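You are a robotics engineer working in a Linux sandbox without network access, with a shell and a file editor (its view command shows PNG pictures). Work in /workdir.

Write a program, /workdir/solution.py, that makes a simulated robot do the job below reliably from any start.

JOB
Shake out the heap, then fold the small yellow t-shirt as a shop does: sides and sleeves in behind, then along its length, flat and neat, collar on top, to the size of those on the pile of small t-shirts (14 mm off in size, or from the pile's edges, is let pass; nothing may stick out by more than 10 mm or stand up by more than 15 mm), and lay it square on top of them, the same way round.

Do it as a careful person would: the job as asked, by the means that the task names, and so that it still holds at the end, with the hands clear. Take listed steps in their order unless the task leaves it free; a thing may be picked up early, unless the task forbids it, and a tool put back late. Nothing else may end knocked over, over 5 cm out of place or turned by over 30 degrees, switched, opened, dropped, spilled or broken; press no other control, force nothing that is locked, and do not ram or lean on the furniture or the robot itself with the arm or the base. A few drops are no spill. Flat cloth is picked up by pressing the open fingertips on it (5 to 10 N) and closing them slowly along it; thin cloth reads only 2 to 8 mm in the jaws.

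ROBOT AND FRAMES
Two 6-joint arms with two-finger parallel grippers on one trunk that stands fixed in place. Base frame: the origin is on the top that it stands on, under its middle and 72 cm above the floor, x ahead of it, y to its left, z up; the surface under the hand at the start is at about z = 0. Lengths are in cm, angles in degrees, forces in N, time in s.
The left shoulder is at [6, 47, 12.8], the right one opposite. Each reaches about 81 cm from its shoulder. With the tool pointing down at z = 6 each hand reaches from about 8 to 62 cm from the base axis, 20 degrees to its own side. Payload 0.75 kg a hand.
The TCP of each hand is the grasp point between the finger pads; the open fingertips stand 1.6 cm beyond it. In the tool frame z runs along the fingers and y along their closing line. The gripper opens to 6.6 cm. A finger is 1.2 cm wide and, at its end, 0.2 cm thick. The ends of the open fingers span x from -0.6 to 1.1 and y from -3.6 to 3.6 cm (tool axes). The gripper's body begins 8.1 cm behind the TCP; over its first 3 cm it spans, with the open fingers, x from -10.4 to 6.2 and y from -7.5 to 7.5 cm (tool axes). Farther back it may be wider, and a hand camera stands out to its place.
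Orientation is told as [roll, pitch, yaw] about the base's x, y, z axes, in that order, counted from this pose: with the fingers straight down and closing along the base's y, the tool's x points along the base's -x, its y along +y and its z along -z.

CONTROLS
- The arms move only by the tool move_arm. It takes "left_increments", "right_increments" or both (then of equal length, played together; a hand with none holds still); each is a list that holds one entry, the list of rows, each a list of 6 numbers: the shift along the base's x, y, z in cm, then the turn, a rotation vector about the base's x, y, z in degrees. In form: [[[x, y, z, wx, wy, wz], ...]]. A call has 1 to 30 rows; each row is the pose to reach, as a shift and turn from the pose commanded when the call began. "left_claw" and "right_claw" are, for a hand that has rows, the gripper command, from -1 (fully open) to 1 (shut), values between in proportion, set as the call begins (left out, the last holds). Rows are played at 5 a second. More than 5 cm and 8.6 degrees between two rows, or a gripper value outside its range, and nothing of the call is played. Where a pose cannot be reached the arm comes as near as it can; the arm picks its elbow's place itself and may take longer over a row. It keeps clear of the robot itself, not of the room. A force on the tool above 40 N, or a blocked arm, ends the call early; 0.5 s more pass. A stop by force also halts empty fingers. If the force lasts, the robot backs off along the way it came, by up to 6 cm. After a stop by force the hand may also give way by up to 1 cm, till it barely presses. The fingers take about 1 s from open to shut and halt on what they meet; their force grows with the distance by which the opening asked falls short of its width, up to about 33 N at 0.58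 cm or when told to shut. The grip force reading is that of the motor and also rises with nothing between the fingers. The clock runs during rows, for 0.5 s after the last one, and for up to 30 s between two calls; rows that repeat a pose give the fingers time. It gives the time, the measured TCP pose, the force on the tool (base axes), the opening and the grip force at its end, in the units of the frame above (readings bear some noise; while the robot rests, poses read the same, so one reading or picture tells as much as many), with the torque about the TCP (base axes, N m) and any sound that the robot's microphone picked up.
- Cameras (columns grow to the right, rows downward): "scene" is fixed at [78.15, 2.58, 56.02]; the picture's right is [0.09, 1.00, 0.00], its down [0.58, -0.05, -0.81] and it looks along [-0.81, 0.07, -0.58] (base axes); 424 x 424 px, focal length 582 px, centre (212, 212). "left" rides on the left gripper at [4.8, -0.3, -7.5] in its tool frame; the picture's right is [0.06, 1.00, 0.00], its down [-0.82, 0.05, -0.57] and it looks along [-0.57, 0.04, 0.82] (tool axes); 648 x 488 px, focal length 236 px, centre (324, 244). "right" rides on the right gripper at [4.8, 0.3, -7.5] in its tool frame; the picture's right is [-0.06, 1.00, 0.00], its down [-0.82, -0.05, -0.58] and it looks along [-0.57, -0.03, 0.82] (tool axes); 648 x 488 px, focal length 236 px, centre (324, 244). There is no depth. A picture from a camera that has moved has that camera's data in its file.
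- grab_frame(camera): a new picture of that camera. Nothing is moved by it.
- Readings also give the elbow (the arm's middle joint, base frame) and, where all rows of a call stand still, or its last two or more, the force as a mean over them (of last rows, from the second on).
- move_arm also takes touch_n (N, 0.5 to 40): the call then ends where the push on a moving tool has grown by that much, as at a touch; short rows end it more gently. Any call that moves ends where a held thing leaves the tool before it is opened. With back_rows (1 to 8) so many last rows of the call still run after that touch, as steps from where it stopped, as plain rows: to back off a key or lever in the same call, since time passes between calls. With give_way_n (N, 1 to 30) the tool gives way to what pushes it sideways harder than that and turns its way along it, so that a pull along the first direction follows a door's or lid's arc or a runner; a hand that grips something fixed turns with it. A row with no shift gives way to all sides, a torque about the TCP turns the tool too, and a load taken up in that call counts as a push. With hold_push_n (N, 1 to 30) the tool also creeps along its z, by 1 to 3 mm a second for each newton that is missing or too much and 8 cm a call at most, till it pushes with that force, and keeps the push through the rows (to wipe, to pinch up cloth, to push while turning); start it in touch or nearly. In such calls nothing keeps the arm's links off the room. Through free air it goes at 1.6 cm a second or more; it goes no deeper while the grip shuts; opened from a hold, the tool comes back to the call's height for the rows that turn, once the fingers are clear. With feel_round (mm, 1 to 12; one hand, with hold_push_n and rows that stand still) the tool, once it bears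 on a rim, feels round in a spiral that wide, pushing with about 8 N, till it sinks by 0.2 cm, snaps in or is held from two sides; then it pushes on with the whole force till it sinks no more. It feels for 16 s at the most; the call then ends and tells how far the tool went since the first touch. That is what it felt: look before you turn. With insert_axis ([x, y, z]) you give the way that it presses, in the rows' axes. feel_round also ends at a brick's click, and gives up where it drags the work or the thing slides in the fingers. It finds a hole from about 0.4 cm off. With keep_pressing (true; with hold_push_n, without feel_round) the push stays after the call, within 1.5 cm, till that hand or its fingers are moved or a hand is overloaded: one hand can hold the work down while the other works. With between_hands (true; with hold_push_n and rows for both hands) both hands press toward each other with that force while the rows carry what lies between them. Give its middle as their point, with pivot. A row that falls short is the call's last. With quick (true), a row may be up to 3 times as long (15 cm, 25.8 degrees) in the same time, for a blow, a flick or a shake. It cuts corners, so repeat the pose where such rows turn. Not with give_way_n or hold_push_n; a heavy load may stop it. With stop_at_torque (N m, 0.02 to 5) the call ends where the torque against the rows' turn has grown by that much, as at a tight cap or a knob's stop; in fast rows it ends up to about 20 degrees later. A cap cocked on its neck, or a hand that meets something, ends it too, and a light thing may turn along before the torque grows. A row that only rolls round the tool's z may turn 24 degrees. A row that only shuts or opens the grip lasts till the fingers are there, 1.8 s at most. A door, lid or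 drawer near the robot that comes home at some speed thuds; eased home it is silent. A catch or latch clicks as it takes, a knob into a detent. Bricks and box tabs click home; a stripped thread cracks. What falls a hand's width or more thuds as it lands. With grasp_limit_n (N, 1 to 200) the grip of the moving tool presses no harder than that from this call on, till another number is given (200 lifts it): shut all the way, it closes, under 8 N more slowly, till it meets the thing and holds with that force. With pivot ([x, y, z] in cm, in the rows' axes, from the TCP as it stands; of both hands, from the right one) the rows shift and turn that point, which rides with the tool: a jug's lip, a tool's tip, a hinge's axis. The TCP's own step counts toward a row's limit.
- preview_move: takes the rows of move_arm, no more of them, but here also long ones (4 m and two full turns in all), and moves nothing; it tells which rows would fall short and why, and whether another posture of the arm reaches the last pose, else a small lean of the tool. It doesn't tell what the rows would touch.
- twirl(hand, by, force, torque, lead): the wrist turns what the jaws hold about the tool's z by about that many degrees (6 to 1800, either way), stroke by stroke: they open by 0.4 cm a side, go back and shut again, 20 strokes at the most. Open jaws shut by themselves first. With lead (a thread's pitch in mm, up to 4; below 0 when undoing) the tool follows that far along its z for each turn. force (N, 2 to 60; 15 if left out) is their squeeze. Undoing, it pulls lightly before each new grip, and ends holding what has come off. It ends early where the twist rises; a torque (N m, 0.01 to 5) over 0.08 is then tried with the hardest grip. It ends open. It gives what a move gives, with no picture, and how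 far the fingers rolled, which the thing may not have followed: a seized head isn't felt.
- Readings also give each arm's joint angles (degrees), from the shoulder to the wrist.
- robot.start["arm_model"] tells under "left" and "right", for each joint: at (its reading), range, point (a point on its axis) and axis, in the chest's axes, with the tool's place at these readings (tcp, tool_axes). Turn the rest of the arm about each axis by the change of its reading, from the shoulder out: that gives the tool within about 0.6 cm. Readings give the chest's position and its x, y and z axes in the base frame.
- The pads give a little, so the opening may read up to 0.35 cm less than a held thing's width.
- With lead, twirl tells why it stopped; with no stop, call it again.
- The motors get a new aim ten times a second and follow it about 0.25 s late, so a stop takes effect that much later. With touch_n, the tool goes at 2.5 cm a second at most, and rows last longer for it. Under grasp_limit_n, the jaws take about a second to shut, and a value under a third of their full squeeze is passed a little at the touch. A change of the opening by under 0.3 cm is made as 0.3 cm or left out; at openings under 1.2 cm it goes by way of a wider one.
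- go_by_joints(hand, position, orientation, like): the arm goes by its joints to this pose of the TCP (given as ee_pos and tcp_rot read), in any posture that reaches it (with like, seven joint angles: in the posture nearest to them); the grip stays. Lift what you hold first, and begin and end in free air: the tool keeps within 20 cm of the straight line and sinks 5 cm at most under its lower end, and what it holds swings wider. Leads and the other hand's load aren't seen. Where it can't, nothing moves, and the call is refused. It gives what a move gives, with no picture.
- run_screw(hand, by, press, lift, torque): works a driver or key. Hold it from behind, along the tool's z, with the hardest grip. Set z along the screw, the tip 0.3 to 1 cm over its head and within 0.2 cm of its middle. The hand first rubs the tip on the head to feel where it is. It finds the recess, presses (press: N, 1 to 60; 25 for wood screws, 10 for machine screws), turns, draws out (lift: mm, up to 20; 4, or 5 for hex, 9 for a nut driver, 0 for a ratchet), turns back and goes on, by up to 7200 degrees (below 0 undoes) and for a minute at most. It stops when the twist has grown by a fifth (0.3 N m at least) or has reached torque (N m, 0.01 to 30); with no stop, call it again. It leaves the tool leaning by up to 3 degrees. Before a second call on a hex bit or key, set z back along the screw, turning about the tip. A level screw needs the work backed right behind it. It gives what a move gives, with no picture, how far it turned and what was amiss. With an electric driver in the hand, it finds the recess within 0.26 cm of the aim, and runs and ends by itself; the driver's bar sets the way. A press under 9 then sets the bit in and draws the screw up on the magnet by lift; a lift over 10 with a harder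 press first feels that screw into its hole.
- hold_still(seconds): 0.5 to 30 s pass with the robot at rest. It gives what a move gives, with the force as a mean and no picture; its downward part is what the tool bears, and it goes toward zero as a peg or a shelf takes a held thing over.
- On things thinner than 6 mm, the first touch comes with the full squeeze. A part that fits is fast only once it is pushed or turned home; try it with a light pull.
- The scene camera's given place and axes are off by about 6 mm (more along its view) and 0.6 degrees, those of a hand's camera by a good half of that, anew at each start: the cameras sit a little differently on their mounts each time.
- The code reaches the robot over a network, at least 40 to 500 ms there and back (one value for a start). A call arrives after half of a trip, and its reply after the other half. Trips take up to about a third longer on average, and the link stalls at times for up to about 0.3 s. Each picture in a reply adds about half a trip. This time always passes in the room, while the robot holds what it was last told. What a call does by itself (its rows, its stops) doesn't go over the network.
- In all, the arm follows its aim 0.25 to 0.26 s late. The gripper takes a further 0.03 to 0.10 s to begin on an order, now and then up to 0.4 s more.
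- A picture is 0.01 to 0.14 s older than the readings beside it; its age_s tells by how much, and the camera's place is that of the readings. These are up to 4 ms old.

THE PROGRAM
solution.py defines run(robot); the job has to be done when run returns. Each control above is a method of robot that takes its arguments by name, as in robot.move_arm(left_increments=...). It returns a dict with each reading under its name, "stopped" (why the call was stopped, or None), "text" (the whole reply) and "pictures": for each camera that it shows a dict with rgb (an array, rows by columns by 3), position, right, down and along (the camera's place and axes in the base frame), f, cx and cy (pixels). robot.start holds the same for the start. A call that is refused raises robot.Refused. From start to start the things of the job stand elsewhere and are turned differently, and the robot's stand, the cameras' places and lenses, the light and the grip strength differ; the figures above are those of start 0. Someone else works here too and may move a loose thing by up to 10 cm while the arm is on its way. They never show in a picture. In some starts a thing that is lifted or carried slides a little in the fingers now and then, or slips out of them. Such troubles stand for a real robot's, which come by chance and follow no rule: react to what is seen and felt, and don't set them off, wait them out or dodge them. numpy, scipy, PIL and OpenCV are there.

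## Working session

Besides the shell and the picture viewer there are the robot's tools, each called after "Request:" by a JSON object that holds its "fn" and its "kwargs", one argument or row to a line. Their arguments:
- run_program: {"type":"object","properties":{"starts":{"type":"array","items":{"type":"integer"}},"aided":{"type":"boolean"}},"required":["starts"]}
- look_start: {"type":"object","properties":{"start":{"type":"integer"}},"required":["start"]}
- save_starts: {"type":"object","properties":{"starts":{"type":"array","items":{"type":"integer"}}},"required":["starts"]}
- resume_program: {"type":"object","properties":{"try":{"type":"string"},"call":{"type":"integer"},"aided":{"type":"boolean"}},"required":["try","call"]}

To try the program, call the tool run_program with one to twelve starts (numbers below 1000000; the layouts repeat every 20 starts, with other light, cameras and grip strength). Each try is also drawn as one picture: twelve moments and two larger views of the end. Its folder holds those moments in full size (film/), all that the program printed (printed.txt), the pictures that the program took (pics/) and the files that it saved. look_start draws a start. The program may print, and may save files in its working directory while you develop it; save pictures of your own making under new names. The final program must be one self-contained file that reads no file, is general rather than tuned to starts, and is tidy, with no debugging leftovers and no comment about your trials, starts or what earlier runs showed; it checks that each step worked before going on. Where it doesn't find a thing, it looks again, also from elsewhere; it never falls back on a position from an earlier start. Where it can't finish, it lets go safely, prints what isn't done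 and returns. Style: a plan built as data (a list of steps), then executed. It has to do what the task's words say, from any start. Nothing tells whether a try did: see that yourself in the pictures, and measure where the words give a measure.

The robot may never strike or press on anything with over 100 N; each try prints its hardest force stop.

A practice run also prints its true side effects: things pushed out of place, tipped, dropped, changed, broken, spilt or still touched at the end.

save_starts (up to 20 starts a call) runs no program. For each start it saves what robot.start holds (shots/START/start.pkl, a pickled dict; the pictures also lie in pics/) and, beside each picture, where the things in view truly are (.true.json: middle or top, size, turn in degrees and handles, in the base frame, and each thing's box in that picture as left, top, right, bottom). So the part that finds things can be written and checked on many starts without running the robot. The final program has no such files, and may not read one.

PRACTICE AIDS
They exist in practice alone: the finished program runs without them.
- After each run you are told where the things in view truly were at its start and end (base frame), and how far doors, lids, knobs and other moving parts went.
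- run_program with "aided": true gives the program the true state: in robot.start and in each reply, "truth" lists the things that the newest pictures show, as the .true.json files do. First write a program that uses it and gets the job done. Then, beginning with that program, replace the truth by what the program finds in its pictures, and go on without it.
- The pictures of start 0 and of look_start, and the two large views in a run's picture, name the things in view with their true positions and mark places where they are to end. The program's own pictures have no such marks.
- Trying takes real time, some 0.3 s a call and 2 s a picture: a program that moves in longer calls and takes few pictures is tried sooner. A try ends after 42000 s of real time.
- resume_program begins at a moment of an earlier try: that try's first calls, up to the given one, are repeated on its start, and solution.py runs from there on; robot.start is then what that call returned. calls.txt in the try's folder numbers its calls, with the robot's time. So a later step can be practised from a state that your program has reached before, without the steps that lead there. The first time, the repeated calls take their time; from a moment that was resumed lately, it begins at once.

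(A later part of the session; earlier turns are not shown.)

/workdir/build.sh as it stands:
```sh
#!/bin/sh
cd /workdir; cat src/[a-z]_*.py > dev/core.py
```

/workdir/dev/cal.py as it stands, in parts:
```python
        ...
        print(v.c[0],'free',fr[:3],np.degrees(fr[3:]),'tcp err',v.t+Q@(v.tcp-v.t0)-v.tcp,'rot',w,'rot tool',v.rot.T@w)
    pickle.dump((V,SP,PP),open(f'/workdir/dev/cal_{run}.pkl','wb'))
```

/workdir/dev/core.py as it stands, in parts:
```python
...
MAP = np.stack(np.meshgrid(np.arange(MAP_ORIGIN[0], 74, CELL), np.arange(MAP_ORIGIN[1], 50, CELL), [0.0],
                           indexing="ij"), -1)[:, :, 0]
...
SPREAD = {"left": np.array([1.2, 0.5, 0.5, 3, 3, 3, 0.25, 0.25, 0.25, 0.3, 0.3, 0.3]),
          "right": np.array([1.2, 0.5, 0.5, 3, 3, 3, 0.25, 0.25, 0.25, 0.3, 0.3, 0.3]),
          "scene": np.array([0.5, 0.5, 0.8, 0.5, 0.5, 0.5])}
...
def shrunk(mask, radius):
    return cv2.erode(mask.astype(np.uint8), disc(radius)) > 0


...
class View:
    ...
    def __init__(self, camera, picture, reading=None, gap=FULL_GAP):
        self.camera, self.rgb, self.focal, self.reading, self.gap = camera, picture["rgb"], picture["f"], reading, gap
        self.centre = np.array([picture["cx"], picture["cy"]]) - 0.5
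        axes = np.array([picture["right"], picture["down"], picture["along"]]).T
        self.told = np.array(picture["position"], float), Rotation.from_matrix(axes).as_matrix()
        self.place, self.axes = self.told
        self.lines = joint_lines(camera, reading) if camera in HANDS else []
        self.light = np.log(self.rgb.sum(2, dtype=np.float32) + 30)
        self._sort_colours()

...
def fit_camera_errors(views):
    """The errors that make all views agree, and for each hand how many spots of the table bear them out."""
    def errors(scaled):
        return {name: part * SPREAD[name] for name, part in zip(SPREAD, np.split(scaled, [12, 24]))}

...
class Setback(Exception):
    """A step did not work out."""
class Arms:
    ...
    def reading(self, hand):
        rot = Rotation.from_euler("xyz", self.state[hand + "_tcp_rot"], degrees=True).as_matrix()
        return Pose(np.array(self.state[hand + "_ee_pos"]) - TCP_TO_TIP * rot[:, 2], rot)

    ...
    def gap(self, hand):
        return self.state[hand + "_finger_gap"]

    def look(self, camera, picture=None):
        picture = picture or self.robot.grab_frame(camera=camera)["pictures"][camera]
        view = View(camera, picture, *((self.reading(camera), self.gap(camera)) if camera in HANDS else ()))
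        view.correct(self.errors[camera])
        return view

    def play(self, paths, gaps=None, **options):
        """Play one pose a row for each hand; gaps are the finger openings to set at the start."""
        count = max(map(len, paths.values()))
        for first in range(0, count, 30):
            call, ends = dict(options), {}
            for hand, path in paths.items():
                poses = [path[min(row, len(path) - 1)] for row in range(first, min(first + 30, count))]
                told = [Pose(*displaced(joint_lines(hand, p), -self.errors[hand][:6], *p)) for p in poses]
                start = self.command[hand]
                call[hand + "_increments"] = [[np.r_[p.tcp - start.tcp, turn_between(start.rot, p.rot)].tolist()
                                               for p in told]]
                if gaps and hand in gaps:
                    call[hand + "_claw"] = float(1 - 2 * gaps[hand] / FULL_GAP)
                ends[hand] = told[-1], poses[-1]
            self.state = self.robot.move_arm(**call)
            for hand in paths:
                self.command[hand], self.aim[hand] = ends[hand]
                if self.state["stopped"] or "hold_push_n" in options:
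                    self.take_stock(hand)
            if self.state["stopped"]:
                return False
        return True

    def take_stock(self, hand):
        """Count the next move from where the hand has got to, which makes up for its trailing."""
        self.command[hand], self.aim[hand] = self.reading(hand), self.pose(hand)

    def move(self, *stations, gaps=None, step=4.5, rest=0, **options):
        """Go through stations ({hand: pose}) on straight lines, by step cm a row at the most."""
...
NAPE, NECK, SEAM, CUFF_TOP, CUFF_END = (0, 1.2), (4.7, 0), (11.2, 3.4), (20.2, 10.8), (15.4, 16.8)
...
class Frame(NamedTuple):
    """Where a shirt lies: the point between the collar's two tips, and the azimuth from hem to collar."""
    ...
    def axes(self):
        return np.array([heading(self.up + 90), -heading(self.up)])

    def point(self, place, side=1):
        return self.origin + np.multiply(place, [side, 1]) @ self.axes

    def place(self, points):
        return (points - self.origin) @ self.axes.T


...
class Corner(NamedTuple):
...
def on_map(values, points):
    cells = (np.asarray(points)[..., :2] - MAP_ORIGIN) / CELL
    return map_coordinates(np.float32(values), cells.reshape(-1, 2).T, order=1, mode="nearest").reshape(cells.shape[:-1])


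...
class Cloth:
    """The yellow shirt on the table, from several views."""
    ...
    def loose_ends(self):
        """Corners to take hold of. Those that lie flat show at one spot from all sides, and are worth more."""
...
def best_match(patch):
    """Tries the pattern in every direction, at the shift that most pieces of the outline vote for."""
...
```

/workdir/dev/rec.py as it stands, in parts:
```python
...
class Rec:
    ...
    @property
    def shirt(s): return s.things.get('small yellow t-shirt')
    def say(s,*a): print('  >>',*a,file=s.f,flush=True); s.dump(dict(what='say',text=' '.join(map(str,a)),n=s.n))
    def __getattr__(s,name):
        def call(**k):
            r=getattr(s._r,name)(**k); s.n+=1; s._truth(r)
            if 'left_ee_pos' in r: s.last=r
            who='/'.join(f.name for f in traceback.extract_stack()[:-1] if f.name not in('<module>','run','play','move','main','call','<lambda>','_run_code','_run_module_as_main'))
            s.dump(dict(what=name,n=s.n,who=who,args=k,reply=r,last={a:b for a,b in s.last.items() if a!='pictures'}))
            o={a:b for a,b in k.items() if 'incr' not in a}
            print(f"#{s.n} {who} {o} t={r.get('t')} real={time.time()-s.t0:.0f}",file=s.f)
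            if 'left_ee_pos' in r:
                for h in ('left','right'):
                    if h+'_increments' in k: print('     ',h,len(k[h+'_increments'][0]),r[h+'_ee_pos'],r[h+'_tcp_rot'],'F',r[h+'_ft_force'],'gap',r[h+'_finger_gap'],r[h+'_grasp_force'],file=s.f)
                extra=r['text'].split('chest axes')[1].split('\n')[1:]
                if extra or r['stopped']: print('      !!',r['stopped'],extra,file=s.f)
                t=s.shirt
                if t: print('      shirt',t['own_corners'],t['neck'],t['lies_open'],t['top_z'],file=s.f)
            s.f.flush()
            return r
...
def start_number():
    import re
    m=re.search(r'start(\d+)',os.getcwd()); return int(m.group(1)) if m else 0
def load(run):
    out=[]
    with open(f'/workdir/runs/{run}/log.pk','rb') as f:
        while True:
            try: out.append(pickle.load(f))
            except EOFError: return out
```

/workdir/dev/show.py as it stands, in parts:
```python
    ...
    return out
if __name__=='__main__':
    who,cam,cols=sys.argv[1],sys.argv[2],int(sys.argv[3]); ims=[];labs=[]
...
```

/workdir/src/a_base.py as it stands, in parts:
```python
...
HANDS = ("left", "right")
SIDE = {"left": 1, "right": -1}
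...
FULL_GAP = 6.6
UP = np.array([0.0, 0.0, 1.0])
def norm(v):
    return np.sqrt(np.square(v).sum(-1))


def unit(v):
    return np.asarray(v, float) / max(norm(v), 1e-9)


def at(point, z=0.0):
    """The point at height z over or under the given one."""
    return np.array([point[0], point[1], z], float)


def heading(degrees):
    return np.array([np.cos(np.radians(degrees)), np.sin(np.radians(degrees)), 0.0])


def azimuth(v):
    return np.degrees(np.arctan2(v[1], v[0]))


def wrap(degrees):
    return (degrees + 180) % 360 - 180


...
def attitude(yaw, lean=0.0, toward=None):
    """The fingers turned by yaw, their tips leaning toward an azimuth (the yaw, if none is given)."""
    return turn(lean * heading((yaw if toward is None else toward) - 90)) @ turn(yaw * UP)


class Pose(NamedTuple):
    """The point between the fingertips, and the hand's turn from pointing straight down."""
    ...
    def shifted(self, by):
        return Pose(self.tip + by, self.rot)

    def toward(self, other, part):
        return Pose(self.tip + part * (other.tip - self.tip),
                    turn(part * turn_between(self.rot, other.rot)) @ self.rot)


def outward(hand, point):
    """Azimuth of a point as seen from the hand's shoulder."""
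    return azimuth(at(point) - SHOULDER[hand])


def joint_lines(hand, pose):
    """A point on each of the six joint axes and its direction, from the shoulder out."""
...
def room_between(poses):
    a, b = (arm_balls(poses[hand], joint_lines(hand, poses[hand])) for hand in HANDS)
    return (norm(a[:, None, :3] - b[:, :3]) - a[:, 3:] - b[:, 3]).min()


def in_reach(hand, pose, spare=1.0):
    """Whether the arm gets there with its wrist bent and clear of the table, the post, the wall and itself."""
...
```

```bash
cd /workdir; cat > src/f_hands.py <<'E'


# ---------------------------------------------------------------- taking hold of cloth

# From here the two hands' cameras see the whole work area, and each is out of the other's way.
PARK = {hand: Pose(np.array([27, 4 + 24.5 * SIDE[hand], 40]), attitude(-90 * SIDE[hand], 15)) for hand in HANDS}
HOVER, PINCH_FORCE, EMPTY_GAP = 4.0, 6.0, 0.07


class Grip(NamedTuple):
    """Where to pinch, the azimuth of the closing line, by how much it may differ, and the opening."""
    point: np.ndarray
    line: float
    play: float = 30
    gap: float = 3.5


def wish(tip, spin=0.0, lean=0.0, toward=0.0):
    """A place for the fingertips, with the hand's turn from where it stood, upright, when it took hold."""
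    return Pose(tip, attitude(spin, lean, toward))


def holds(hand, grip):
    """The ways in which a hand can make a grip, as (cost, yaw, pose), the easiest first."""
    found = []
    for off, flip in itertools.product(np.arange(-grip.play, grip.play + 1, 15), (-90, 90)):
        yaw = grip.line + off + flip
        for lean in (0, 10, -10, 20, -20, 30, 40):
            pose = Pose(at(grip.point), attitude(yaw, lean))
            if in_reach(hand, pose) and in_reach(hand, above(pose)):
                roll = wrap(yaw - outward(hand, pose.tip))
                found.append((abs(off) / 30 + abs(lean) / 25 + (roll / 110) ** 2, yaw, pose))
    return sorted(found, key=lambda hold: hold[0])


def above(pose):
    return pose.shifted(HOVER * UP + 5 * pose.rot[:, 2])


def eased(station):
    """The same places with the hands leaning away from their shoulders just enough for reach and room."""
    for least in range(0, 61, 5):
        poses = {}
        for hand, (tip, rot) in station.items():
            leans = range(least, 66, 5) if least else sorted(range(-40, 66, 5), key=abs)
            leaning = (Pose(tip, attitude(0, lean, outward(hand, tip)) @ rot) for lean in leans)
            poses[hand] = next((pose for pose in leaning if in_reach(hand, pose)), None)
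        if None in poses.values():
            break
        if room_between({**PARK, **poses}) > 1:
            return poses
    raise Setback("a place is out of reach")


def check_way(*stations):
    poses = {**PARK, **stations[0]}
    for station in stations[1:]:
        for part in (0.2, 0.4, 0.6, 0.8):
            between = {hand: poses[hand].toward(pose, part) for hand, pose in station.items()}
            if room_between({**poses, **between}) < 0 or not all(in_reach(*item, 0) for item in between.items()):
                raise Setback("the way is blocked")
        poses.update(station)


def route_poses(start, yaws, wishes):
    stations = [eased({hand: Pose(tip, rot @ attitude(yaws[hand])) for hand, (tip, rot) in wished.items()})
                for wished in wishes]
    check_way(start, *stations)
    return stations


def choose_holds(grips, route, hands=HANDS):
    """Which hand makes which grip, and how, so that the route (a function of {hand: grip}) can be gone after it."""
    options = []
    for order in itertools.permutations(hands, len(grips)):
        for choice in itertools.product(*(holds(hand, grip) for hand, grip in zip(order, grips))):
            cost = sum(cost - SIDE[hand] * pose.tip[1] / 20 for hand, (cost, _, pose) in zip(order, choice))
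            options.append((cost, order, choice))
    tries = 0
    for _, order, choice in sorted(options, key=lambda option: option[0]):
        yaws, poses = ({hand: hold[k] for hand, hold in zip(order, choice)} for k in (1, 2))
        if room_between({**PARK, **poses}) > 1 and tries < 60:
            tries += 1
            with contextlib.suppress(Setback):
                check_way(PARK, {hand: above(pose) for hand, pose in poses.items()})
                last = route_poses(poses, yaws, route(dict(zip(order, grips))))[-1]
                check_way({hand: above(pose) for hand, pose in last.items()}, PARK)
                return dict(zip(order, grips)), yaws, poses
    raise Setback("the hands cannot get at the cloth there")


def outline_shift(patch, closer, point):
    """By how much a closer look shows the outline round a point shifted, and how ill it fits even so."""
    near = patch.outline[norm(patch.outline - at(point)) < 5]
    near = near[on_map(shrunk(closer.seen, 3), near) > 0.5]
    if len(near) < 6:
        return np.zeros(3), 0.0
    shifts = np.array([(x, y, 0) for x, y in itertools.product(np.arange(-1.5, 1.51, 0.1), repeat=2)])
    misfits = np.minimum(abs(on_map(closer.depth, near + shifts[:, None])), 1.5).mean(1)
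    best = np.argmin(misfits + 0.08 * norm(shifts))
    return shifts[best], misfits[best]


class Hands(Arms):
    """Pinches cloth, carries it along a route and lets go."""

    def __init__(self, robot):
        super().__init__(robot)
        self.yaws = {}

    def park(self):
        self.move(PARK, step=10, rest=1, gaps=dict.fromkeys(HANDS, FULL_GAP))

    def survey(self, z=0.3):
        self.park()
        return Cloth([self.look(hand) for hand in HANDS], z)

    def take(self, cloth, grips, route, hands=HANDS, floor=0.0, flat=True):
        """Pinches the cloth; returns {hand: grip}. The outline of flat cloth is used to aim from close by."""
        grips, self.yaws, poses = choose_holds(grips, route, hands)
        poses = {hand: pose.shifted(floor * UP) for hand, pose in poses.items()}
        self.go({**PARK, **{hand: above(pose) for hand, pose in poses.items()}},
                {hand: pose.shifted(HOVER * UP) for hand, pose in poses.items()},
                step=10, rest=1, gaps={hand: grip.gap for hand, grip in grips.items()})
        for hand, grip in grips.items():
            self.take_stock(hand)
            closer = Cloth([self.look(hand)], cloth.z).patch
            shift, misfit = outline_shift(cloth.patch, closer, grip.point)
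            self.robot.say("aim", hand, np.round(grip.point, 1), np.round(shift, 1), round(misfit, 2))  # DEV
            if flat and misfit < 0.3:
                poses[hand] = poses[hand].shifted(shift)
        self.move(poses, step=2)
        self.play({hand: [self.aim[hand]] * 3 for hand in grips}, dict.fromkeys(grips, 0), hold_push_n=PINCH_FORCE)
        self.check_hold()
        return grips

    def go(self, *stations, **options):
        if not self.move(*stations, **options):
            raise Setback(self.state["stopped"])

    def check_hold(self):
        if any(self.gap(hand) < EMPTY_GAP for hand in self.yaws):
            raise Setback("the cloth is not in the fingers")

    def carry(self, wishes, **options):
        self.go(*route_poses(self.aim, self.yaws, wishes), **options)
        self.check_hold()

    def let_go(self, gap=3.0, brush=np.zeros(3)):
        """Opens the fingers, brushes them along by so much to lay the pinched end down, and draws them back."""
        paths = {}
        for hand in self.yaws:
            here = self.aim[hand]
            there = here.shifted(brush)
            paths[hand] = [here, here, here.toward(there, 0.5), there] + [there.toward(above(there), part)
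                                                                          for part in (0.2, 0.55, 1)]
        if paths:
            self.play(paths, dict.fromkeys(paths, gap))
        self.yaws = {}
E
sed -i '1s/^/import contextlib\n/' src/a_base.py
cat > dev/ex.py <<'E'
from core import *
from rec import *
def P(h,x,y,z,yaw=None,lean=0):
    p=np.array([x,y,z],float); a=outward(h,p)
    return Pose(p,attitude(a if yaw is None else yaw,lean,a))
CAL=[{'left':P('left',22,14,21,0),'right':P('right',30,-35,21,0)},
     {'left':P('left',38,14,16,-90),'right':P('right',34,-30,28,90)},
     {'left':P('left',36,14,26,-50,28),'right':P('right',32,-16,18,60,0)},PARK]
def calibrate(A):
    V=[A.look(c,p) for c,p in A.robot.start['pictures'].items()]
    for st in CAL:
        A.move(st,step=10,rest=1); V+=[A.look(h) for h in HANDS]
    A.errors,s=fit_camera_errors(V); A.robot.say('cal',s,{k:np.round(v,3).tolist() for k,v in A.errors.items()})
    for h in HANDS: A.take_stock(h)
    return V
def viewpoint(target,bearing,slant,distance):
    rot=attitude(bearing,60-slant)
    camera=target+distance*(np.cos(np.radians(slant))*UP+np.sin(np.radians(slant))*heading(bearing))
    return Pose(camera-rot@np.array([-4.8,0,9.1]),rot)
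def corner_grip(c,inset=1.4,play=30,gap=3.5): return Grip(c.point+inset*c.inward,azimuth(c.inward)+90,play,gap)
def fling(A,C,grips,span,drop,end,y0,shakes=2,flat=True,speed=6):
    """span None: feel for it. end(grips)-> x at which the hands end"""
    def route(g,sp=None):
        d=g['left'].point-g['right'].point; spin=wrap(90-azimuth(d)); sp=sp or span or norm(d); x=end(g); s=np.sign(x-30)
        row=lambda x,z,w=sp:{h:wish(np.array([x,y0+SIDE[h]*w/2,z]),spin) for h in HANDS}
        return [{h:wish(at(g[h].point,7)) for h in HANDS},row(30,drop+4),row(x-s*(drop+1),drop+3),row(x-4*s,4,sp-1),row(x,1.0,sp-1.5)]
    g=A.take(C,grips,route,flat=flat); sp=span
    if not span:
        sp=norm(g['left'].point-g['right'].point); A.carry(route(g,sp-2)[:2],step=8); base=None
        while sp<37:
            sp=min(sp+3,37); A.carry(route(g,sp)[1:2]); m=norm(A.pose('left').tip-A.pose('right').tip); base=sp-m if base is None else min(base,sp-m)
            A.robot.say('stretch',round(sp,1),round(m,1),round(sp-m,2))
            if sp-m>base+0.6: sp-=3; break
    else: A.carry(route(g)[:2],step=8)
    if shakes: A.play({h:[A.aim[h].shifted(-7*UP),A.aim[h].shifted(-7*UP),A.aim[h],A.aim[h]]*shakes for h in HANDS},quick=True)
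    A.look('scene')
    A.carry(route(g,sp)[2:],step=speed); A.look('left'); A.let_go(); return sp
E
cat > solution.py <<'E'
import sys; sys.path.insert(0,'/workdir/dev')
from ex import *
def run(robot):
    R=Rec(robot); A=Hands(R); n=start_number()%20
    k=[0,3,4,6,15,1,12,17,2,5,9,10].index(n)
    cuff=k%2; always=k%4<2; mode='ABC'[k%3]; length='ab'[k//2%2]; along=k//4%2; perp=k%5<2
    R.say('variant',cuff,always,mode,length,along,perp)
    T=lambda i:at(R.shirt['own_corners'][i]); now=lambda:A.state['t']
    C=Cloth(calibrate(A))
    pile=R.things['folded white t-shirt']; y0=float(np.clip(pile['centre'][1]+33,2,8))
    def end_at(i,r=2.5):
        E=[e for e in C.loose_ends() if norm(e.point-T(i))<r]; return min(E,key=lambda e:norm(e.point-T(i))) if E else None
    def one_left(g): return min(norm(g['left'].point-T(i)) for i in (1,2))+min(norm(g['right'].point-T(i)) for i in (0,3))<min(norm(g['left'].point-T(i)) for i in (0,3))+min(norm(g['right'].point-T(i)) for i in (1,2))
    def edge_grip(p,inset,line,play=15,gap=3.0):
        i=norm(C.patch.outline-p).argmin(); return Grip(C.patch.outline[i]-inset*C.patch.normals[i],line,play,gap)
    def sleeve_end(F,s):
        pl=F.place(C.patch.outline); i=np.argmax(s*pl[:,0]-0.5*np.maximum(pl[:,1]-12,0)); p=C.patch.outline[i]
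        m=C.patch.mask&(norm(MAP-p)<3); return Corner(p,unit(MAP[m].mean(0)-p),s*pl[i,0])
    def hem_end(F,s):
        pl=F.place(C.patch.outline); i=np.argmax(s*pl[:,0]+1.2*pl[:,1]); p=C.patch.outline[i]
        m=C.patch.mask&(norm(MAP-p)<3); return Corner(p,unit(MAP[m].mean(0)-p),1)
    done=[]; M=None
    while now()<125:
        try:
            if done: C=A.survey()
            M=best_match(C.patch); F=M.frame; e=[end_at(i) for i in range(4)]
            right=abs(wrap(F.up-azimuth(at(R.shirt['neck'])-(T(0)+T(1))/2)))<25 and M.filled>0.55
            down=F.place(T(1))[0]>F.place(T(0))[0]
            neck=min(M.near(NECK,s,4) for s in (1,-1)); out=[sleeve_end(F,s) for s in (1,-1)]; good=[M.near(CUFF_TOP,s,7) for s in (1,-1)]
            R.say('state',round(M.filled,2),right,down,round(neck,2),[round(o.worth,1) for o in out],np.round(good,2),[x is not None for x in e])
            ready=right and down and M.filled>0.75 and neck>0.45 and e[0] and e[1] and min(o.worth for o in out)>14
            if ready and (not always or 'shoulders' in done or min(good)>0.5):
                if min(good)>0.45 or done[-2:]==['pull','pull']: break
                done.append('pull'); G=[corner_grip(o) for o in out]
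                tg=lambda g:F.point((CUFF_TOP[0]-1.5,CUFF_TOP[1]),np.sign(F.place(g.point)[0]))
                route=lambda g:[{h:wish(at(g[h].point,3)) for h in g},{h:wish(at(tg(g[h]),2)) for h in g},{h:wish(at(tg(g[h])-0.7*unit(tg(g[h])-F.point((0,10))),0.8)) for h in g}]
                G=[g for g,q in zip(G,good) if q<0.45]
                A.carry(route(A.take(C,G,route,flat=False)),step=3); A.let_go()
            elif right and neck>0.45 and done[-2:]!=['shoulders']*2:
                done.append('shoulders'); a=(7.0,1.2) if k%2 or min(o.worth for o in out)<14 else (10,2.8)
                fling(A,C,[edge_grip(F.point(a,s),1.3,F.up+(0 if perp else 90),30) for s in (1,-1)],2*a[0]-1.2,33,lambda g:47 if one_left(g) else 14,y0,1)
            elif e[0] and e[1] and done:
                done.append('hem'); fling(A,C,[corner_grip(x,play=45) for x in e[:2]],23.5,35,lambda g:13 if norm(g['left'].point-T(1))<norm(g['left'].point-T(0)) else 48,y0,k%3)
            else:
                if not done:
                    E=[x for x in C.loose_ends() if 4<norm(x.point-T(3))<9 and norm(x.point-T(0))<norm(T(3)-T(0))-3 and x.worth>0.3]
                    e[3]=end_at(3,3.5)
                    if E and (cuff or not e[3]): e[3]=E[0]
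                pairs=[(i,j) for i,j in ((2,3),(1,2),(0,3),(0,2),(1,3)) if e[i] and e[j] and (not done or done[-1]!=(i,j))]
                ends=[e[i] for i in pairs[0]] if pairs else max(itertools.combinations(C.loose_ends(),2),key=lambda p:p[0].worth*p[1].worth*norm(p[0].point-p[1].point)*np.random.uniform(.5,1))
                done.append(pairs[0] if pairs else 'any')
                fling(A,C,[corner_grip(x,1.3,45) for x in ends],None,26,lambda g:42 if k%4%3 else 17,y0,1,False)
            R.say('did',done[-1])
        except Setback as s:
            R.say('setback',done[-1:],s); A.let_go(); done.append('fail')
            if done.count('fail')>4: return
    else:
        A.survey(); return
    def fold(group):
        G=[];to={}
        for s,kind in group:
            c=sleeve_end(F,s) if kind=='s' else hem_end(F,s)
            g=corner_grip(c,1.3,30,3.0)
            if perp: g=Grip(c.point+(np.array([-1.6*s,0]) if kind=='s' else np.array([-1.3*s,-1.0]))@F.axes,F.up+90,15,2.6)
            G.append(g); to[id(g)]=(s,8.1 if kind=='s' else 7.6)
        def route(g):
            st=[{} for _ in range(4)]
            for h in g:
                s,line=to[id(g[h])]; a,d=F.place(g[h].point); r=abs(a)-line
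                for q,(u,z) in zip(st,((.75,.45),(0,.75),(-.65,.45),(-1,0))):
                    q[h]=wish(at(F.point((line+u*r+.25*(1-u),d),s),max(z*r,1.2)))
            return st
        g=A.take(C,G,route); A.carry(route(g),step=2.5)
        for h in g: A.look(h)
        same=len({s for s,_ in group})==1
        A.let_go(2.6,-group[0][0]*2.5*F.axes[0]*same)
    groups={'A':[[(1,'s')],[(-1,'s')],[(1,'h'),(-1,'h')]],'B':[[(1,'s'),(1,'h')],[(-1,'s'),(-1,'h')]],'C':[[(1,'s'),(-1,'h')],[(-1,'s'),(1,'h')]]}[mode]
    fails=0
    while groups and fails<4:
        gr=groups.pop(0)
        try: fold(gr); R.say('folded',gr)
        except Setback as s:
            R.say('setback',gr,s); fails+=1
            if 'cannot' in str(s): groups=[[x] for x in gr]+groups; perp=perp and len(gr)>1; continue
            A.let_go(); groups.insert(0,gr); perp=not perp
        C=A.survey()
    for attempt in range(2):
      try:
        pl=F.place(C.patch.outline); top=pl[:,1].min(); bottom=pl[:,1].max(); mid=top+18.0; R.say('strip',pl.min(0),pl.max(0))
        if length=='a':
            G=[Grip(hem_end(F,s).point+np.array([-1.8*s,-1.8])@F.axes,F.up,30,3.2) for s in (1,-1)]
        else: G=[Grip(F.point((6.3,top+3.8),s),F.up,30,3.2) for s in (1,-1)]
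        def route(g):
            st=[{} for _ in range(4)]
            for h in g:
                a,d=F.place(g[h].point); r=d-mid
                for q,(u,z) in zip(st,((.8,.4),(0,.75),(-.65,.45),(-1,0))): q[h]=wish(at(F.point((a,mid+u*r+.3*(1-u))),max(z*abs(r),2.2)))
            return st
        g=A.take(C,G,route,floor=0.3); A.carry(route(g),step=3); A.look('left'); A.let_go(3.2,np.sign(mid-F.place(G[0].point)[1])*2*F.axes[1]); break
      except Setback as s: R.say('setback length',s); A.let_go(); C=A.survey()
    C=A.survey(1.0)
    def pile_look():
        c=at(R.things['folded white t-shirt']['centre'],4)
        for b in (-15,45):
            A.move({'right':viewpoint(c,outward('right',c)+b,28,40)},step=10,rest=1,gaps={'right':6.6}); A.look('right')
    pile_look(); A.park()
    for attempt in range(2):
      try:
        pl=F.place(C.patch.outline); R.say('package',pl.min(0),pl.max(0)); s=1 if length=='a' else -1
        edge=s*np.percentile(s*pl[:,1],90); mid=(np.percentile(pl[:,0],8)+np.percentile(pl[:,0],92))/2
        inset=2.0; G=[Grip(F.point((mid,edge-s*inset)),F.up+90*along,0,4.5 if along else 5.5)]
        pile=R.things['folded white t-shirt']; up=pile['yaw']+90; u=heading(up); spin=wrap(up-F.up-180); e=at(pile['centre'],4)-(8.9-inset)*u
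        def route(g):
            p=g['right'].point; v=-s*F.axes[1]
            return [{'right':w} for w in (wish(at(p+2*v,7)),wish(at(p+10*v,22)),wish(at((p+e)/2+10*v+8*u,25),spin/2),wish(e+19*u+19*UP,spin),wish(e+15*u+15*UP,spin),wish(e+3*u+5*UP,spin,20,up),wish(e+1.2*UP,spin,30,up))]
        g=A.take(C,G,route,('right',),floor=1.0); W=route(g)
        A.carry(W[:2],step=3); A.look('scene'); A.look('left'); A.carry(W[2:4],step=4,rest=2); A.look('left'); A.look('right'); A.carry(W[4:],step=2); A.look('right'); A.let_go(5); break
      except Setback as s_: R.say('setback transfer',s_); A.let_go(); C=A.survey(1.0); along=1-along
    pile_look()
E
./build.sh; cd dev; cat > t2.py <<'E'
from ex import *
import time
for a,b in zip(CAL,CAL[1:]):
    print([in_reach(h,a[h]) for h in HANDS],room_between(a)); check_way(a,b)
print([in_reach(h,PARK[h]) for h in HANDS])
for c in [(29,-26.8),(27.2,-47.7),(25.7,-41.2),(36.5,-41.6),(35.3,-25.9)]:
    c=at(c,4)
    for b in (-15,45):
        q=viewpoint(c,outward('right',c)+b,28,40); print(np.round(q.tip),in_reach('right',q),np.round(joint_lines('right',q)[2][0]))
E
OMP_NUM_THREADS=1 python3 t2.py
```

```text
[True, True] 33.012058474788766
[True, True] 23.35764119219941
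[True, True] 16.431535955093906
[True, True]
[ 54. -15.  34.] False [ 25. -33.  33.]
[31.  1. 34.] False [ 16. -33.  38.]
[ 54. -56.  34.] True [ 15. -48.  42.]
[ 47. -29.  34.] True [ 12. -45.  43.]
[ 53. -41.  34.] True [ 14. -46.  42.]
[ 39. -17.  34.] True [ 11. -44.  43.]
[ 64. -44.  34.] False [ 29. -45.  33.]
[ 52. -19.  34.] False [ 22. -39.  38.]
[ 61. -16.  34.] False [ 27. -35.  32.]
[40.  1. 34.] False [ 21. -29.  32.]
```

```bash
cd /workdir/dev; python3 - <<'E'
s=open('ex.py').read()
i=s.index('def viewpoint'); j=s.index('def corner_grip')
s=s[:i]+'''def viewpoint(target,bearing,distance=40):
    for slant in range(28,-20,-4):
        rot=attitude(bearing,60-slant)
        camera=target+distance*(np.cos(np.radians(slant))*UP+np.sin(np.radians(slant))*heading(bearing))
        q=Pose(camera-rot@np.array([-4.8,0,9.1]),rot)
        if in_reach('right',q,2): return q
'''+s[j:]
open('ex.py','w').write(s)
s=open('../solution.py').read(); open('../solution.py','w').write(s.replace("+b,28,40)","+b)"))
E
cat > fake.py <<'E'
"""Kinematic stand-in with a paper shirt: only for catching crashes, reach and row limits."""
import pickle, numpy as np, sys, os, importlib.util, json, glob, cv2
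from scipy.spatial.transform import Rotation as Rot
import core
from core import at,norm,unit,heading,azimuth,Frame,UP
class Fake:
    class Refused(Exception): pass
    def __init__(s,n):
        s.start=pickle.load(open(f'/workdir/shots/{n%20}/start.pkl','rb')); s.T={}; s.rng=np.random.default_rng(n)
        for f in glob.glob(f'/workdir/shots/{n%20}/pics/*.true.json'):
            for t in json.load(open(f))['things']: s.T[t['name']]=t
        s.start['truth']=list(s.T.values()); s.st=dict(s.start); s.k=0; s.X=None; s.held={}; s.top=0; s.up=1
        g=np.array([(a,d) for a in np.arange(-21,21,.3) for d in np.arange(0,36,.3) if cv2.pointPolygonTest(np.float32(core.PATTERN),(a,d),True)>=.2])
        H,C=core.HEM_CORNER,core.CUFF_TOP
        s.U=np.r_[[(-H[0],H[1]),H,C,(-C[0],C[1]),core.NAPE],g]
        s.fl=np.array([norm(s.U-(a,7.8))<1 for a in(-4.4,0,4.4)])
    def truth(s):
        if s.X is not None: s.T['small yellow t-shirt']=dict(s.T['small yellow t-shirt'],own_corners=s.X[:4].round(1).tolist(),neck=s.X[4].round(1).tolist())
        return list(s.T.values())
    def tip(s,h):
        M=Rot.from_euler('xyz',s.st[h+'_tcp_rot'],degrees=True).as_matrix(); return np.array(s.st[h+'_ee_pos'])-1.6*M[:,2],M
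    def grab_frame(s,camera):
        p=dict(s.start['pictures'][camera])
        if camera!='scene':
            t,M=s.tip(camera); M0=Rot.from_euler('xyz',s.start[camera+'_tcp_rot'],degrees=True).as_matrix(); D=M@M0.T
            p['position']=s.st[camera+'_ee_pos']+D@np.subtract(p['position'],s.start[camera+'_ee_pos'])
            for k in('right','down','along'): p[k]=D@p[k]
        im=np.zeros_like(p['rgb']); im[:]=(170,115,70); ax=np.array([p['right'],p['down'],p['along']]).T
        def dots(X,col):
            L=(X-p['position'])@ax; L=L[L[:,2]>2]
            for l in L: cv2.circle(im,(int(16*(p['cx']-.5+p['f']*l[0]/l[2])),int(16*(p['cy']-.5+p['f']*l[1]/l[2]))),int(16*.25*p['f']/l[2]),col,-1,shift=4)
        w=s.T['folded white t-shirt']; u=w['yaw']+90; F=Frame(at(w['centre'],3.5)+8.9*heading(u),u); k=(abs(s.U[:,0])<8)&(s.U[:,1]<17.6)
        dots(F.point(s.U[k]),(215,212,208))
        for f,c in zip(s.fl,((215,70,60),(130,80,170),(215,70,60))): dots(F.point(s.U[f]),c)
        X=s.X
        if X is None:
            c=np.array(s.T['small yellow t-shirt']['own_corners'])[[0,2,3]]; X=np.array([at(c[0]+a*(c[1]-c[0])+b*(c[2]-c[0]),.3) for a in np.arange(0,1,.012) for b in np.arange(0,1-a,.012)])
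        dots(X,(190,165,70))
        if s.X is not None and s.up:
            for f,c in zip(s.fl,((215,90,60),(130,90,140),(215,90,60))): dots(X[f],c)
        p['rgb']=im; return {'pictures':{camera:p},'text':'taken','truth':s.truth()}
    def drop(s):
        A=np.array(list(s.held.values())); B=np.array([at(s.tip(h)[0]) for h in s.held])
        if s.top>26 and len(A)==2:
            U=s.U[[2,3]][::s.rng.choice([1,-1])] if s.X is None else s.U[[norm(s.X-a).argmin() for a in A]]
            e=unit(U[0]-U[1]); q=s.U-U.mean(0); E=unit(B[0]-B[1]); N=np.cross(E,UP); N*=np.sign(N[0])*np.sign(30-B[0,0]); d=q@[e[1],-e[0]]
            s.X=B.mean(0)+np.outer(q@e,E)+np.outer(abs(d) if s.X is None else d*np.sign(d.mean()),N)+.3*UP
            s.up=np.cross(s.X[4]-s.X[0],s.X[1]-s.X[0])[2]<0
        elif s.X is None: pass
        elif s.top>20:
            e=unit(at(s.X.mean(0))-A[0]); u=heading(s.T['folded white t-shirt']['yaw']+90); q=s.X-A[0]; s.X=B[0]+np.outer(q@e,u)+np.outer(q@np.cross(e,UP),np.cross(u,UP))+5*UP; s.up=1
        elif norm(A-B).max()>5 and norm(B-at(s.X.mean(0))).min()<norm(A-at(s.X.mean(0))).max()+3:
            for a,b in zip(A,B):
                e=unit(a-b); d=(s.X-(a+b)/2)@e; k=(d>0)&((norm(s.X-a)<14)|(norm(a-b)>26)); s.X=s.X-np.outer(2*d*k,e)
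        s.held={}; s.top=0
    def move_arm(s,**k):
        s.st=dict(s.st); s.k+=1
        if any(k.get(h+'_claw',1)<1 for h in s.held): s.drop()
        for h in('left','right'):
            if h+'_increments' not in k: continue
            rows=np.array(k[h+'_increments'][0]); assert 1<=len(rows)<=30; q=3 if k.get('quick') else 1
            a=np.r_[np.zeros((1,6)),rows]; assert np.linalg.norm(np.diff(a[:,:3],axis=0),axis=1).max()<=5*q,'step'
            r=Rot.from_rotvec(a[:,3:],degrees=True); assert np.degrees((r[1:]*r[:-1].inv()).magnitude()).max()<=8.6*q,'turn'
            R0=Rot.from_euler('xyz',s.st[h+'_tcp_rot'],degrees=True)
            if h in s.held: s.top=max(s.top,s.st[h+'_ee_pos'][2]+rows[:,2].max()-1.6)
            s.st[h+'_ee_pos']=list(np.round(s.st[h+'_ee_pos']+rows[-1,:3],2)); s.st[h+'_tcp_rot']=list(np.round((r[-1]*R0).as_euler('xyz',degrees=True),1))
            if h+'_claw' in k:
                assert -1<=k[h+'_claw']<=1; s.st[h+'_finger_gap']=max(.4,3.3*(1-k[h+'_claw']))
                if k[h+'_claw']==1: s.held[h]=at(s.tip(h)[0])
        s.st['t']+=len(rows)*.2+.7+2*('hold_push_n' in k); s.st['truth']=s.truth()
        return s.st
if __name__=='__main__':
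    sp=importlib.util.spec_from_file_location('sol','/workdir/solution.py'); m=importlib.util.module_from_spec(sp); sp.loader.exec_module(m)
    import ex
    for mod in (ex,core,m): mod.fit_camera_errors=lambda V:({k:0*v for k,v in core.SPREAD.items()},{'left':999,'right':999})
    for n in sys.argv[1:]:
        os.makedirs(f'/tmp/f_start{n}',exist_ok=True); os.chdir(f'/tmp/f_start{n}'); f=Fake(int(n)); m.run(f); print(n,'t',round(f.st['t']),'off',None if f.X is None else np.round((f.X.min(0)+f.X.max(0))/2-f.T['folded white t-shirt']['centre'],1))
        os.system("grep '>>' trace.txt | grep -i 'setback' | cut -c1-150; rm -f log.pk")
E
time OMP_NUM_THREADS=1 python3 fake.py 0 3 4 6 15 1 12 17 2 5 9 10;  grep '>>' /tmp/f_start0/trace.txt | cut -c1-150
```

```text
  >> setback [(2, 3)] the hands cannot get at the cloth there
  >> setback [(2, 3)] a place is out of reach
  >> setback [(1, 's'), (1, 'h')] the hands cannot get at the cloth there
  >> setback [(-1, 's'), (-1, 'h')] the hands cannot get at the cloth there
  >> setback [(2, 3)] the hands cannot get at the cloth there
  >> setback [(2, 3)] the hands cannot get at the cloth there
  >> setback [(2, 3)] the hands cannot get at the cloth there
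  >> setback [(2, 3)] the hands cannot get at the cloth there
  >> setback [(2, 3)] the hands cannot get at the cloth there
  >> setback [(-1, 's'), (-1, 'h')] the hands cannot get at the cloth there
  >> setback [(1, 's'), (1, 'h')] the hands cannot get at the cloth there
  >> setback transfer the hands cannot get at the cloth there
  >> setback [(0, 3)] the way is blocked
0 t 127 off [-0.4  0.3  2. ]
3 t 155 off [-0.1  0.2  2. ]
4 t 118 off [ 0.1 -0.   2. ]
6 t 127 off [-0.6 -0.3  2. ]
15 t 116 off [-0.1  0.1  2. ]
1 t 11 off None
12 t 127 off [0.1 0.  2. ]
17 t 130 off [ 0. -0.  2.]
2 t 119 off [-0.3 -0.2  2. ]
5 t 127 off [-0.6 -0.3  2. ]
9 t 132 off [-0.8  0.6  2. ]
10 t 126 off [-0.4 -0.3  2. ]
  >> variant 0 True A a 0 True
  >> cal {'left': 999, 'right': 999} {'left': [0.0, 0.0, 0.0, 0.0, 0.0, 0.0, 0.0, 0.0, 0.0, 0.0, 0.0, 0.0], 'right': [0.0, 0.0, 0.0, 0.0, 0.0, 0.0, 0.
  >> state 0.16 False True 0.0 [np.float64(4.4), np.float64(11.9)] [0. 0.] [True, False, True, True]
  >> aim left [44.6 13.9  0. ] [-0.3 -0.4  0. ] 0.09
  >> aim right [26.9  5.3  0. ] [0.7 0.  0. ] 0.09
  >> stretch 22.6 22.6 0.01
  >> stretch 25.6 25.6 0.01
  >> stretch 28.6 28.6 0.0
  >> stretch 31.6 31.6 0.0
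  >> stretch 34.6 34.6 0.01
  >> stretch 37 37.0 0.0
  >> did (2, 3)
  >> state 0.72 True True 0.0 [np.float64(20.5), np.float64(20.6)] [0.59 0.58] [True, True, True, True]
  >> aim left [39.9 18.7  0. ] [-0.3 -0.2  0. ] 0.08
  >> aim right [39.8 -6.2  0. ] [-0.3  0.3  0. ] 0.07
  >> did hem
  >> state 1.0 True True 0.97 [np.float64(20.6), np.float64(20.5)] [0.92 0.94] [True, True, True, True]
  >> aim right [ 25.3 -12.9   0. ] [0.1 0.4 0. ] 0.07
  >> folded [(1, 's')]
  >> aim left [25.7 25.   0. ] [ 0.  -0.5  0. ] 0.07
  >> folded [(-1, 's')]
  >> aim right [48.2 -6.1  0. ] [-0.2  0.2  0. ] 0.06
  >> aim left [48.3 18.   0. ] [-0.2 -0.3  0. ] 0.07
  >> folded [(1, 'h'), (-1, 'h')]
  >> strip [-8.81253035 -0.05448203] [ 8.69509745 35.42682287]
  >> aim right [47.5 -0.2  0. ] [-0.2  0.1  0. ] 0.1
  >> aim left [47.6 12.   0. ] [0. 0. 0.] 0.07
  >> package [-8.31996269  0.19016763] [ 8.44534208 18.45343679]
  >> aim right [31.1  6.   0. ] [-0.2  0.   0. ] 0.05
real	0m54.532s
user	0m53.270s
sys	0m1.513s
```

```bash
cd /workdir/dev; cat > t3.py <<'E'
import core, ex, sys, os, fake, collections, numpy as np
from core import *
oe,oc=core.eased,core.check_way
cnt=collections.Counter()
def e2(st):
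    try: return oe(st)
    except Setback:
        cnt['E '+str({h:(np.round(p.tip).tolist(),round(azimuth(p.rot[:,0]))) for h,p in st.items()})]+=1; raise
def c2(*S):
    try: oc(*S)
    except Setback:
        for i,(a,b) in enumerate(zip(S,S[1:])):
            try: oc(a,b)
            except Setback:
                why=[(h,pt) for pt in (.2,.4,.6,.8) for h in b if not in_reach(h,{**PARK,**a}[h].toward(b[h],pt),0)]
                cnt[f'W{i}/{len(S)} {why} '+str({h:(np.round(p.tip).tolist(),round(azimuth(p.rot[:,0]))) for h,p in b.items()})]+=1; break
        raise
core.eased=e2; core.check_way=c2
ex.fit_camera_errors=lambda V:({k:0*v for k,v in core.SPREAD.items()},{})
sys.path.insert(0,'/workdir'); import solution
for n in sys.argv[1:]:
    os.chdir(f'/tmp/f_start{n}'); cnt.clear(); solution.run(fake.Fake(int(n))); print(n)
    for k,v in cnt.most_common(7): print('  ',v,k)
E
grep -c setback /tmp/f_start*/trace.txt | tr '\n' ' '; OMP_NUM_THREADS=1 python3 t3.py 1 3 9 10
```

```text
/tmp/f_start0/trace.txt:0 /tmp/f_start1/trace.txt:5 /tmp/f_start10/trace.txt:1 /tmp/f_start12/trace.txt:0 /tmp/f_start15/trace.txt:0 /tmp/f_start17/trace.txt:1 /tmp/f_start2/trace.txt:0 /tmp/f_start3/trace.txt:4 /tmp/f_start4/trace.txt:0 /tmp/f_start5/trace.txt:0 /tmp/f_start6/trace.txt:0 /tmp/f_start9/trace.txt:2 1
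   28 W1/6 [] {'left': ([30.0, 12.0, 30.0], 66), 'right': ([30.0, -8.0, 30.0], 122)}
   20 W1/6 [] {'left': ([30.0, 12.0, 30.0], 66), 'right': ([30.0, -8.0, 30.0], 137)}
   20 W1/6 [] {'left': ([30.0, 12.0, 30.0], 51), 'right': ([30.0, -8.0, 30.0], 122)}
   16 W1/6 [] {'left': ([30.0, 12.0, 30.0], -58), 'right': ([30.0, -8.0, 30.0], 21)}
   16 W1/6 [] {'left': ([30.0, 12.0, 30.0], -58), 'right': ([30.0, -8.0, 30.0], 36)}
   12 W1/6 [] {'left': ([30.0, 12.0, 30.0], 81), 'right': ([30.0, -8.0, 30.0], 122)}
   12 W1/6 [] {'left': ([30.0, 12.0, 30.0], 66), 'right': ([30.0, -8.0, 30.0], 152)}
3
   9 E {'left': ([30.0, 12.0, 30.0], 118), 'right': ([30.0, -8.0, 30.0], 83)}
   9 E {'left': ([30.0, 12.0, 30.0], 120), 'right': ([30.0, -8.0, 30.0], 82)}
   8 E {'left': ([14.0, 8.0, 1.0], -88), 'right': ([14.0, -4.0, 1.0], 92)}
   6 E {'left': ([14.0, 8.0, 1.0], -73), 'right': ([14.0, -4.0, 1.0], 92)}
   6 E {'left': ([14.0, 8.0, 1.0], -88), 'right': ([14.0, -4.0, 1.0], 77)}
   5 W1/6 [] {'left': ([30.0, 12.0, 30.0], -62), 'right': ([30.0, -8.0, 30.0], 83)}
   5 W1/6 [] {'left': ([30.0, 12.0, 30.0], -60), 'right': ([30.0, -8.0, 30.0], 83)}
9
   4 W3/8 [('right', 0.8)] {'right': ([41.0, -32.0, 23.0], -127)}
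   1 W0/2 [('right', 0.8)] {'right': ([26.0, 7.0, 9.0], -90)}
   1 W0/2 [('right', 0.8)] {'right': ([26.0, 6.0, 9.0], -90)}
10
   2 E {'left': ([30.0, 10.0, 30.0], 113), 'right': ([30.0, -6.0, 30.0], -177)}
   2 W1/6 [] {'left': ([30.0, 12.0, 30.0], 72), 'right': ([30.0, -8.0, 30.0], 116)}
   1 E {'left': ([21.0, 9.0, 4.0], 98), 'right': ([21.0, -5.0, 4.0], -177)}
   1 W1/6 [] {'left': ([30.0, 10.0, 30.0], -132), 'right': ([30.0, -6.0, 30.0], -22)}
   1 W1/3 [] {'left': ([30.0, 9.0, 30.0], -147), 'right': ([30.0, -5.0, 30.0], -51)}
   1 W1/6 [] {'left': ([30.0, 12.0, 30.0], 57), 'right': ([30.0, -8.0, 30.0], 116)}
```

```bash
cd /workdir; python3 - <<'E'
s=open('src/f_hands.py').read()
i=s.index('def check_way'); j=s.index('def choose_holds')
s=s[:i]+'''def passable(start, end):
    for part in (0.25, 0.5, 0.75):
        between = {hand: start[hand].toward(pose, part) for hand, pose in end.items()}
        if room_between({**PARK, **between}) < 0 or not all(in_reach(*item, 0) for item in between.items()):
            return False
    return True


def way(start, end, halvings=2):
    """Stations that lead from start to end."""
    if passable(start, end):
        return [end]
    if not halvings:
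        raise Setback("the way is blocked")
    middle = eased({hand: start[hand].toward(pose, 0.5) for hand, pose in end.items()})
    return way(start, middle, halvings - 1) + way(middle, end, halvings - 1)


def route_poses(start, yaws, wishes):
    stations = [start]
    for wished in wishes:
        end = eased({hand: Pose(tip, rot @ attitude(yaws[hand])) for hand, (tip, rot) in wished.items()})
        stations += way(stations[-1], end)
    return stations[1:]


'''+s[j:]
s=s.replace("check_way(PARK, {hand","way(PARK, {hand").replace("check_way({hand: above(pose) for hand, pose in last.items()}, PARK)","way(PARK, {hand: above(pose) for hand, pose in last.items()})")
s=s.replace("self.go({**PARK, **{hand: above(pose) for hand, pose in poses.items()}},","self.go(*way(self.aim, {**PARK, **{hand: above(pose) for hand, pose in poses.items()}}),")
s=s.replace("""        self.move(PARK, step=10,""","""        stations = [PARK]
        with contextlib.suppress(Setback):
            stations = way(self.aim, PARK)
        self.move(*stations, step=10,""")
open('src/f_hands.py','w').write(s)
s=open('dev/ex.py').read()
s=s.replace("""        return [{h:wish(at(g[h].point,7)) for h in HANDS},row(30""","""        c=((g['left'].point+g['right'].point)/2+[30,y0,0])/2
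        return [{h:wish(at(g[h].point,7)) for h in HANDS},{h:wish(at(c+SIDE[h]*min(sp,norm(d))/2*heading(90-spin/2),drop/2+7),spin/2) for h in HANDS},row(30""")
s=s.replace("[:2],step=8","[:3],step=8").replace("[1:2])","[2:3])").replace("[2:],step=speed","[3:],step=speed")
open('dev/ex.py','w').write(s)
s=open('solution.py').read(); s=s.replace("else 14,y0","else 17,y0"); open('solution.py','w').write(s)
E
./build.sh; cd dev; OMP_NUM_THREADS=1 python3 fake.py 0 3 4 6 15 1 12 17 2 5 9 10 2>&1;  grep -c setback /tmp/f_start*/trace.txt | tr '\n' ' '; df -h /workdir | tail -1; du -sh /workdir/runs
```

```text
  >> setback [(1, 's'), (1, 'h')] the hands cannot get at the cloth there
  >> setback [(-1, 's'), (-1, 'h')] the hands cannot get at the cloth there
  >> setback [(-1, 's'), (-1, 'h')] the hands cannot get at the cloth there
  >> setback [(1, 's'), (1, 'h')] the hands cannot get at the cloth there
  >> setback transfer the hands cannot get at the cloth there
0 t 127 off [-0.4  0.3  2. ]
3 t 140 off [-0.1  0.1  2. ]
4 t 118 off [ 0.1 -0.   2. ]
6 t 127 off [-0.6 -0.3  2. ]
15 t 116 off [-0.1  0.1  2. ]
1 t 120 off [-0.6  0.2  2. ]
12 t 127 off [0.1 0.  2. ]
17 t 130 off [ 0. -0.  2.]
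2 t 119 off [-0.3 -0.2  2. ]
5 t 127 off [-0.6 -0.3  2. ]
9 t 132 off [-0.8  0.6  2. ]
10 t 118 off [-0.5 -0.3  2. ]
/tmp/f_start0/trace.txt:0 /tmp/f_start1/trace.txt:0 /tmp/f_start10/trace.txt:0 /tmp/f_start12/trace.txt:0 /tmp/f_start15/trace.txt:0 /tmp/f_start17/trace.txt:1 /tmp/f_start2/trace.txt:0 /tmp/f_start3/trace.txt:2 /tmp/f_start4/trace.txt:0 /tmp/f_start5/trace.txt:0 /tmp/f_start6/trace.txt:0 /tmp/f_start9/trace.txt:2 /dev/vda        252G  2.1G   80G   3% /
566M	/workdir/runs
```

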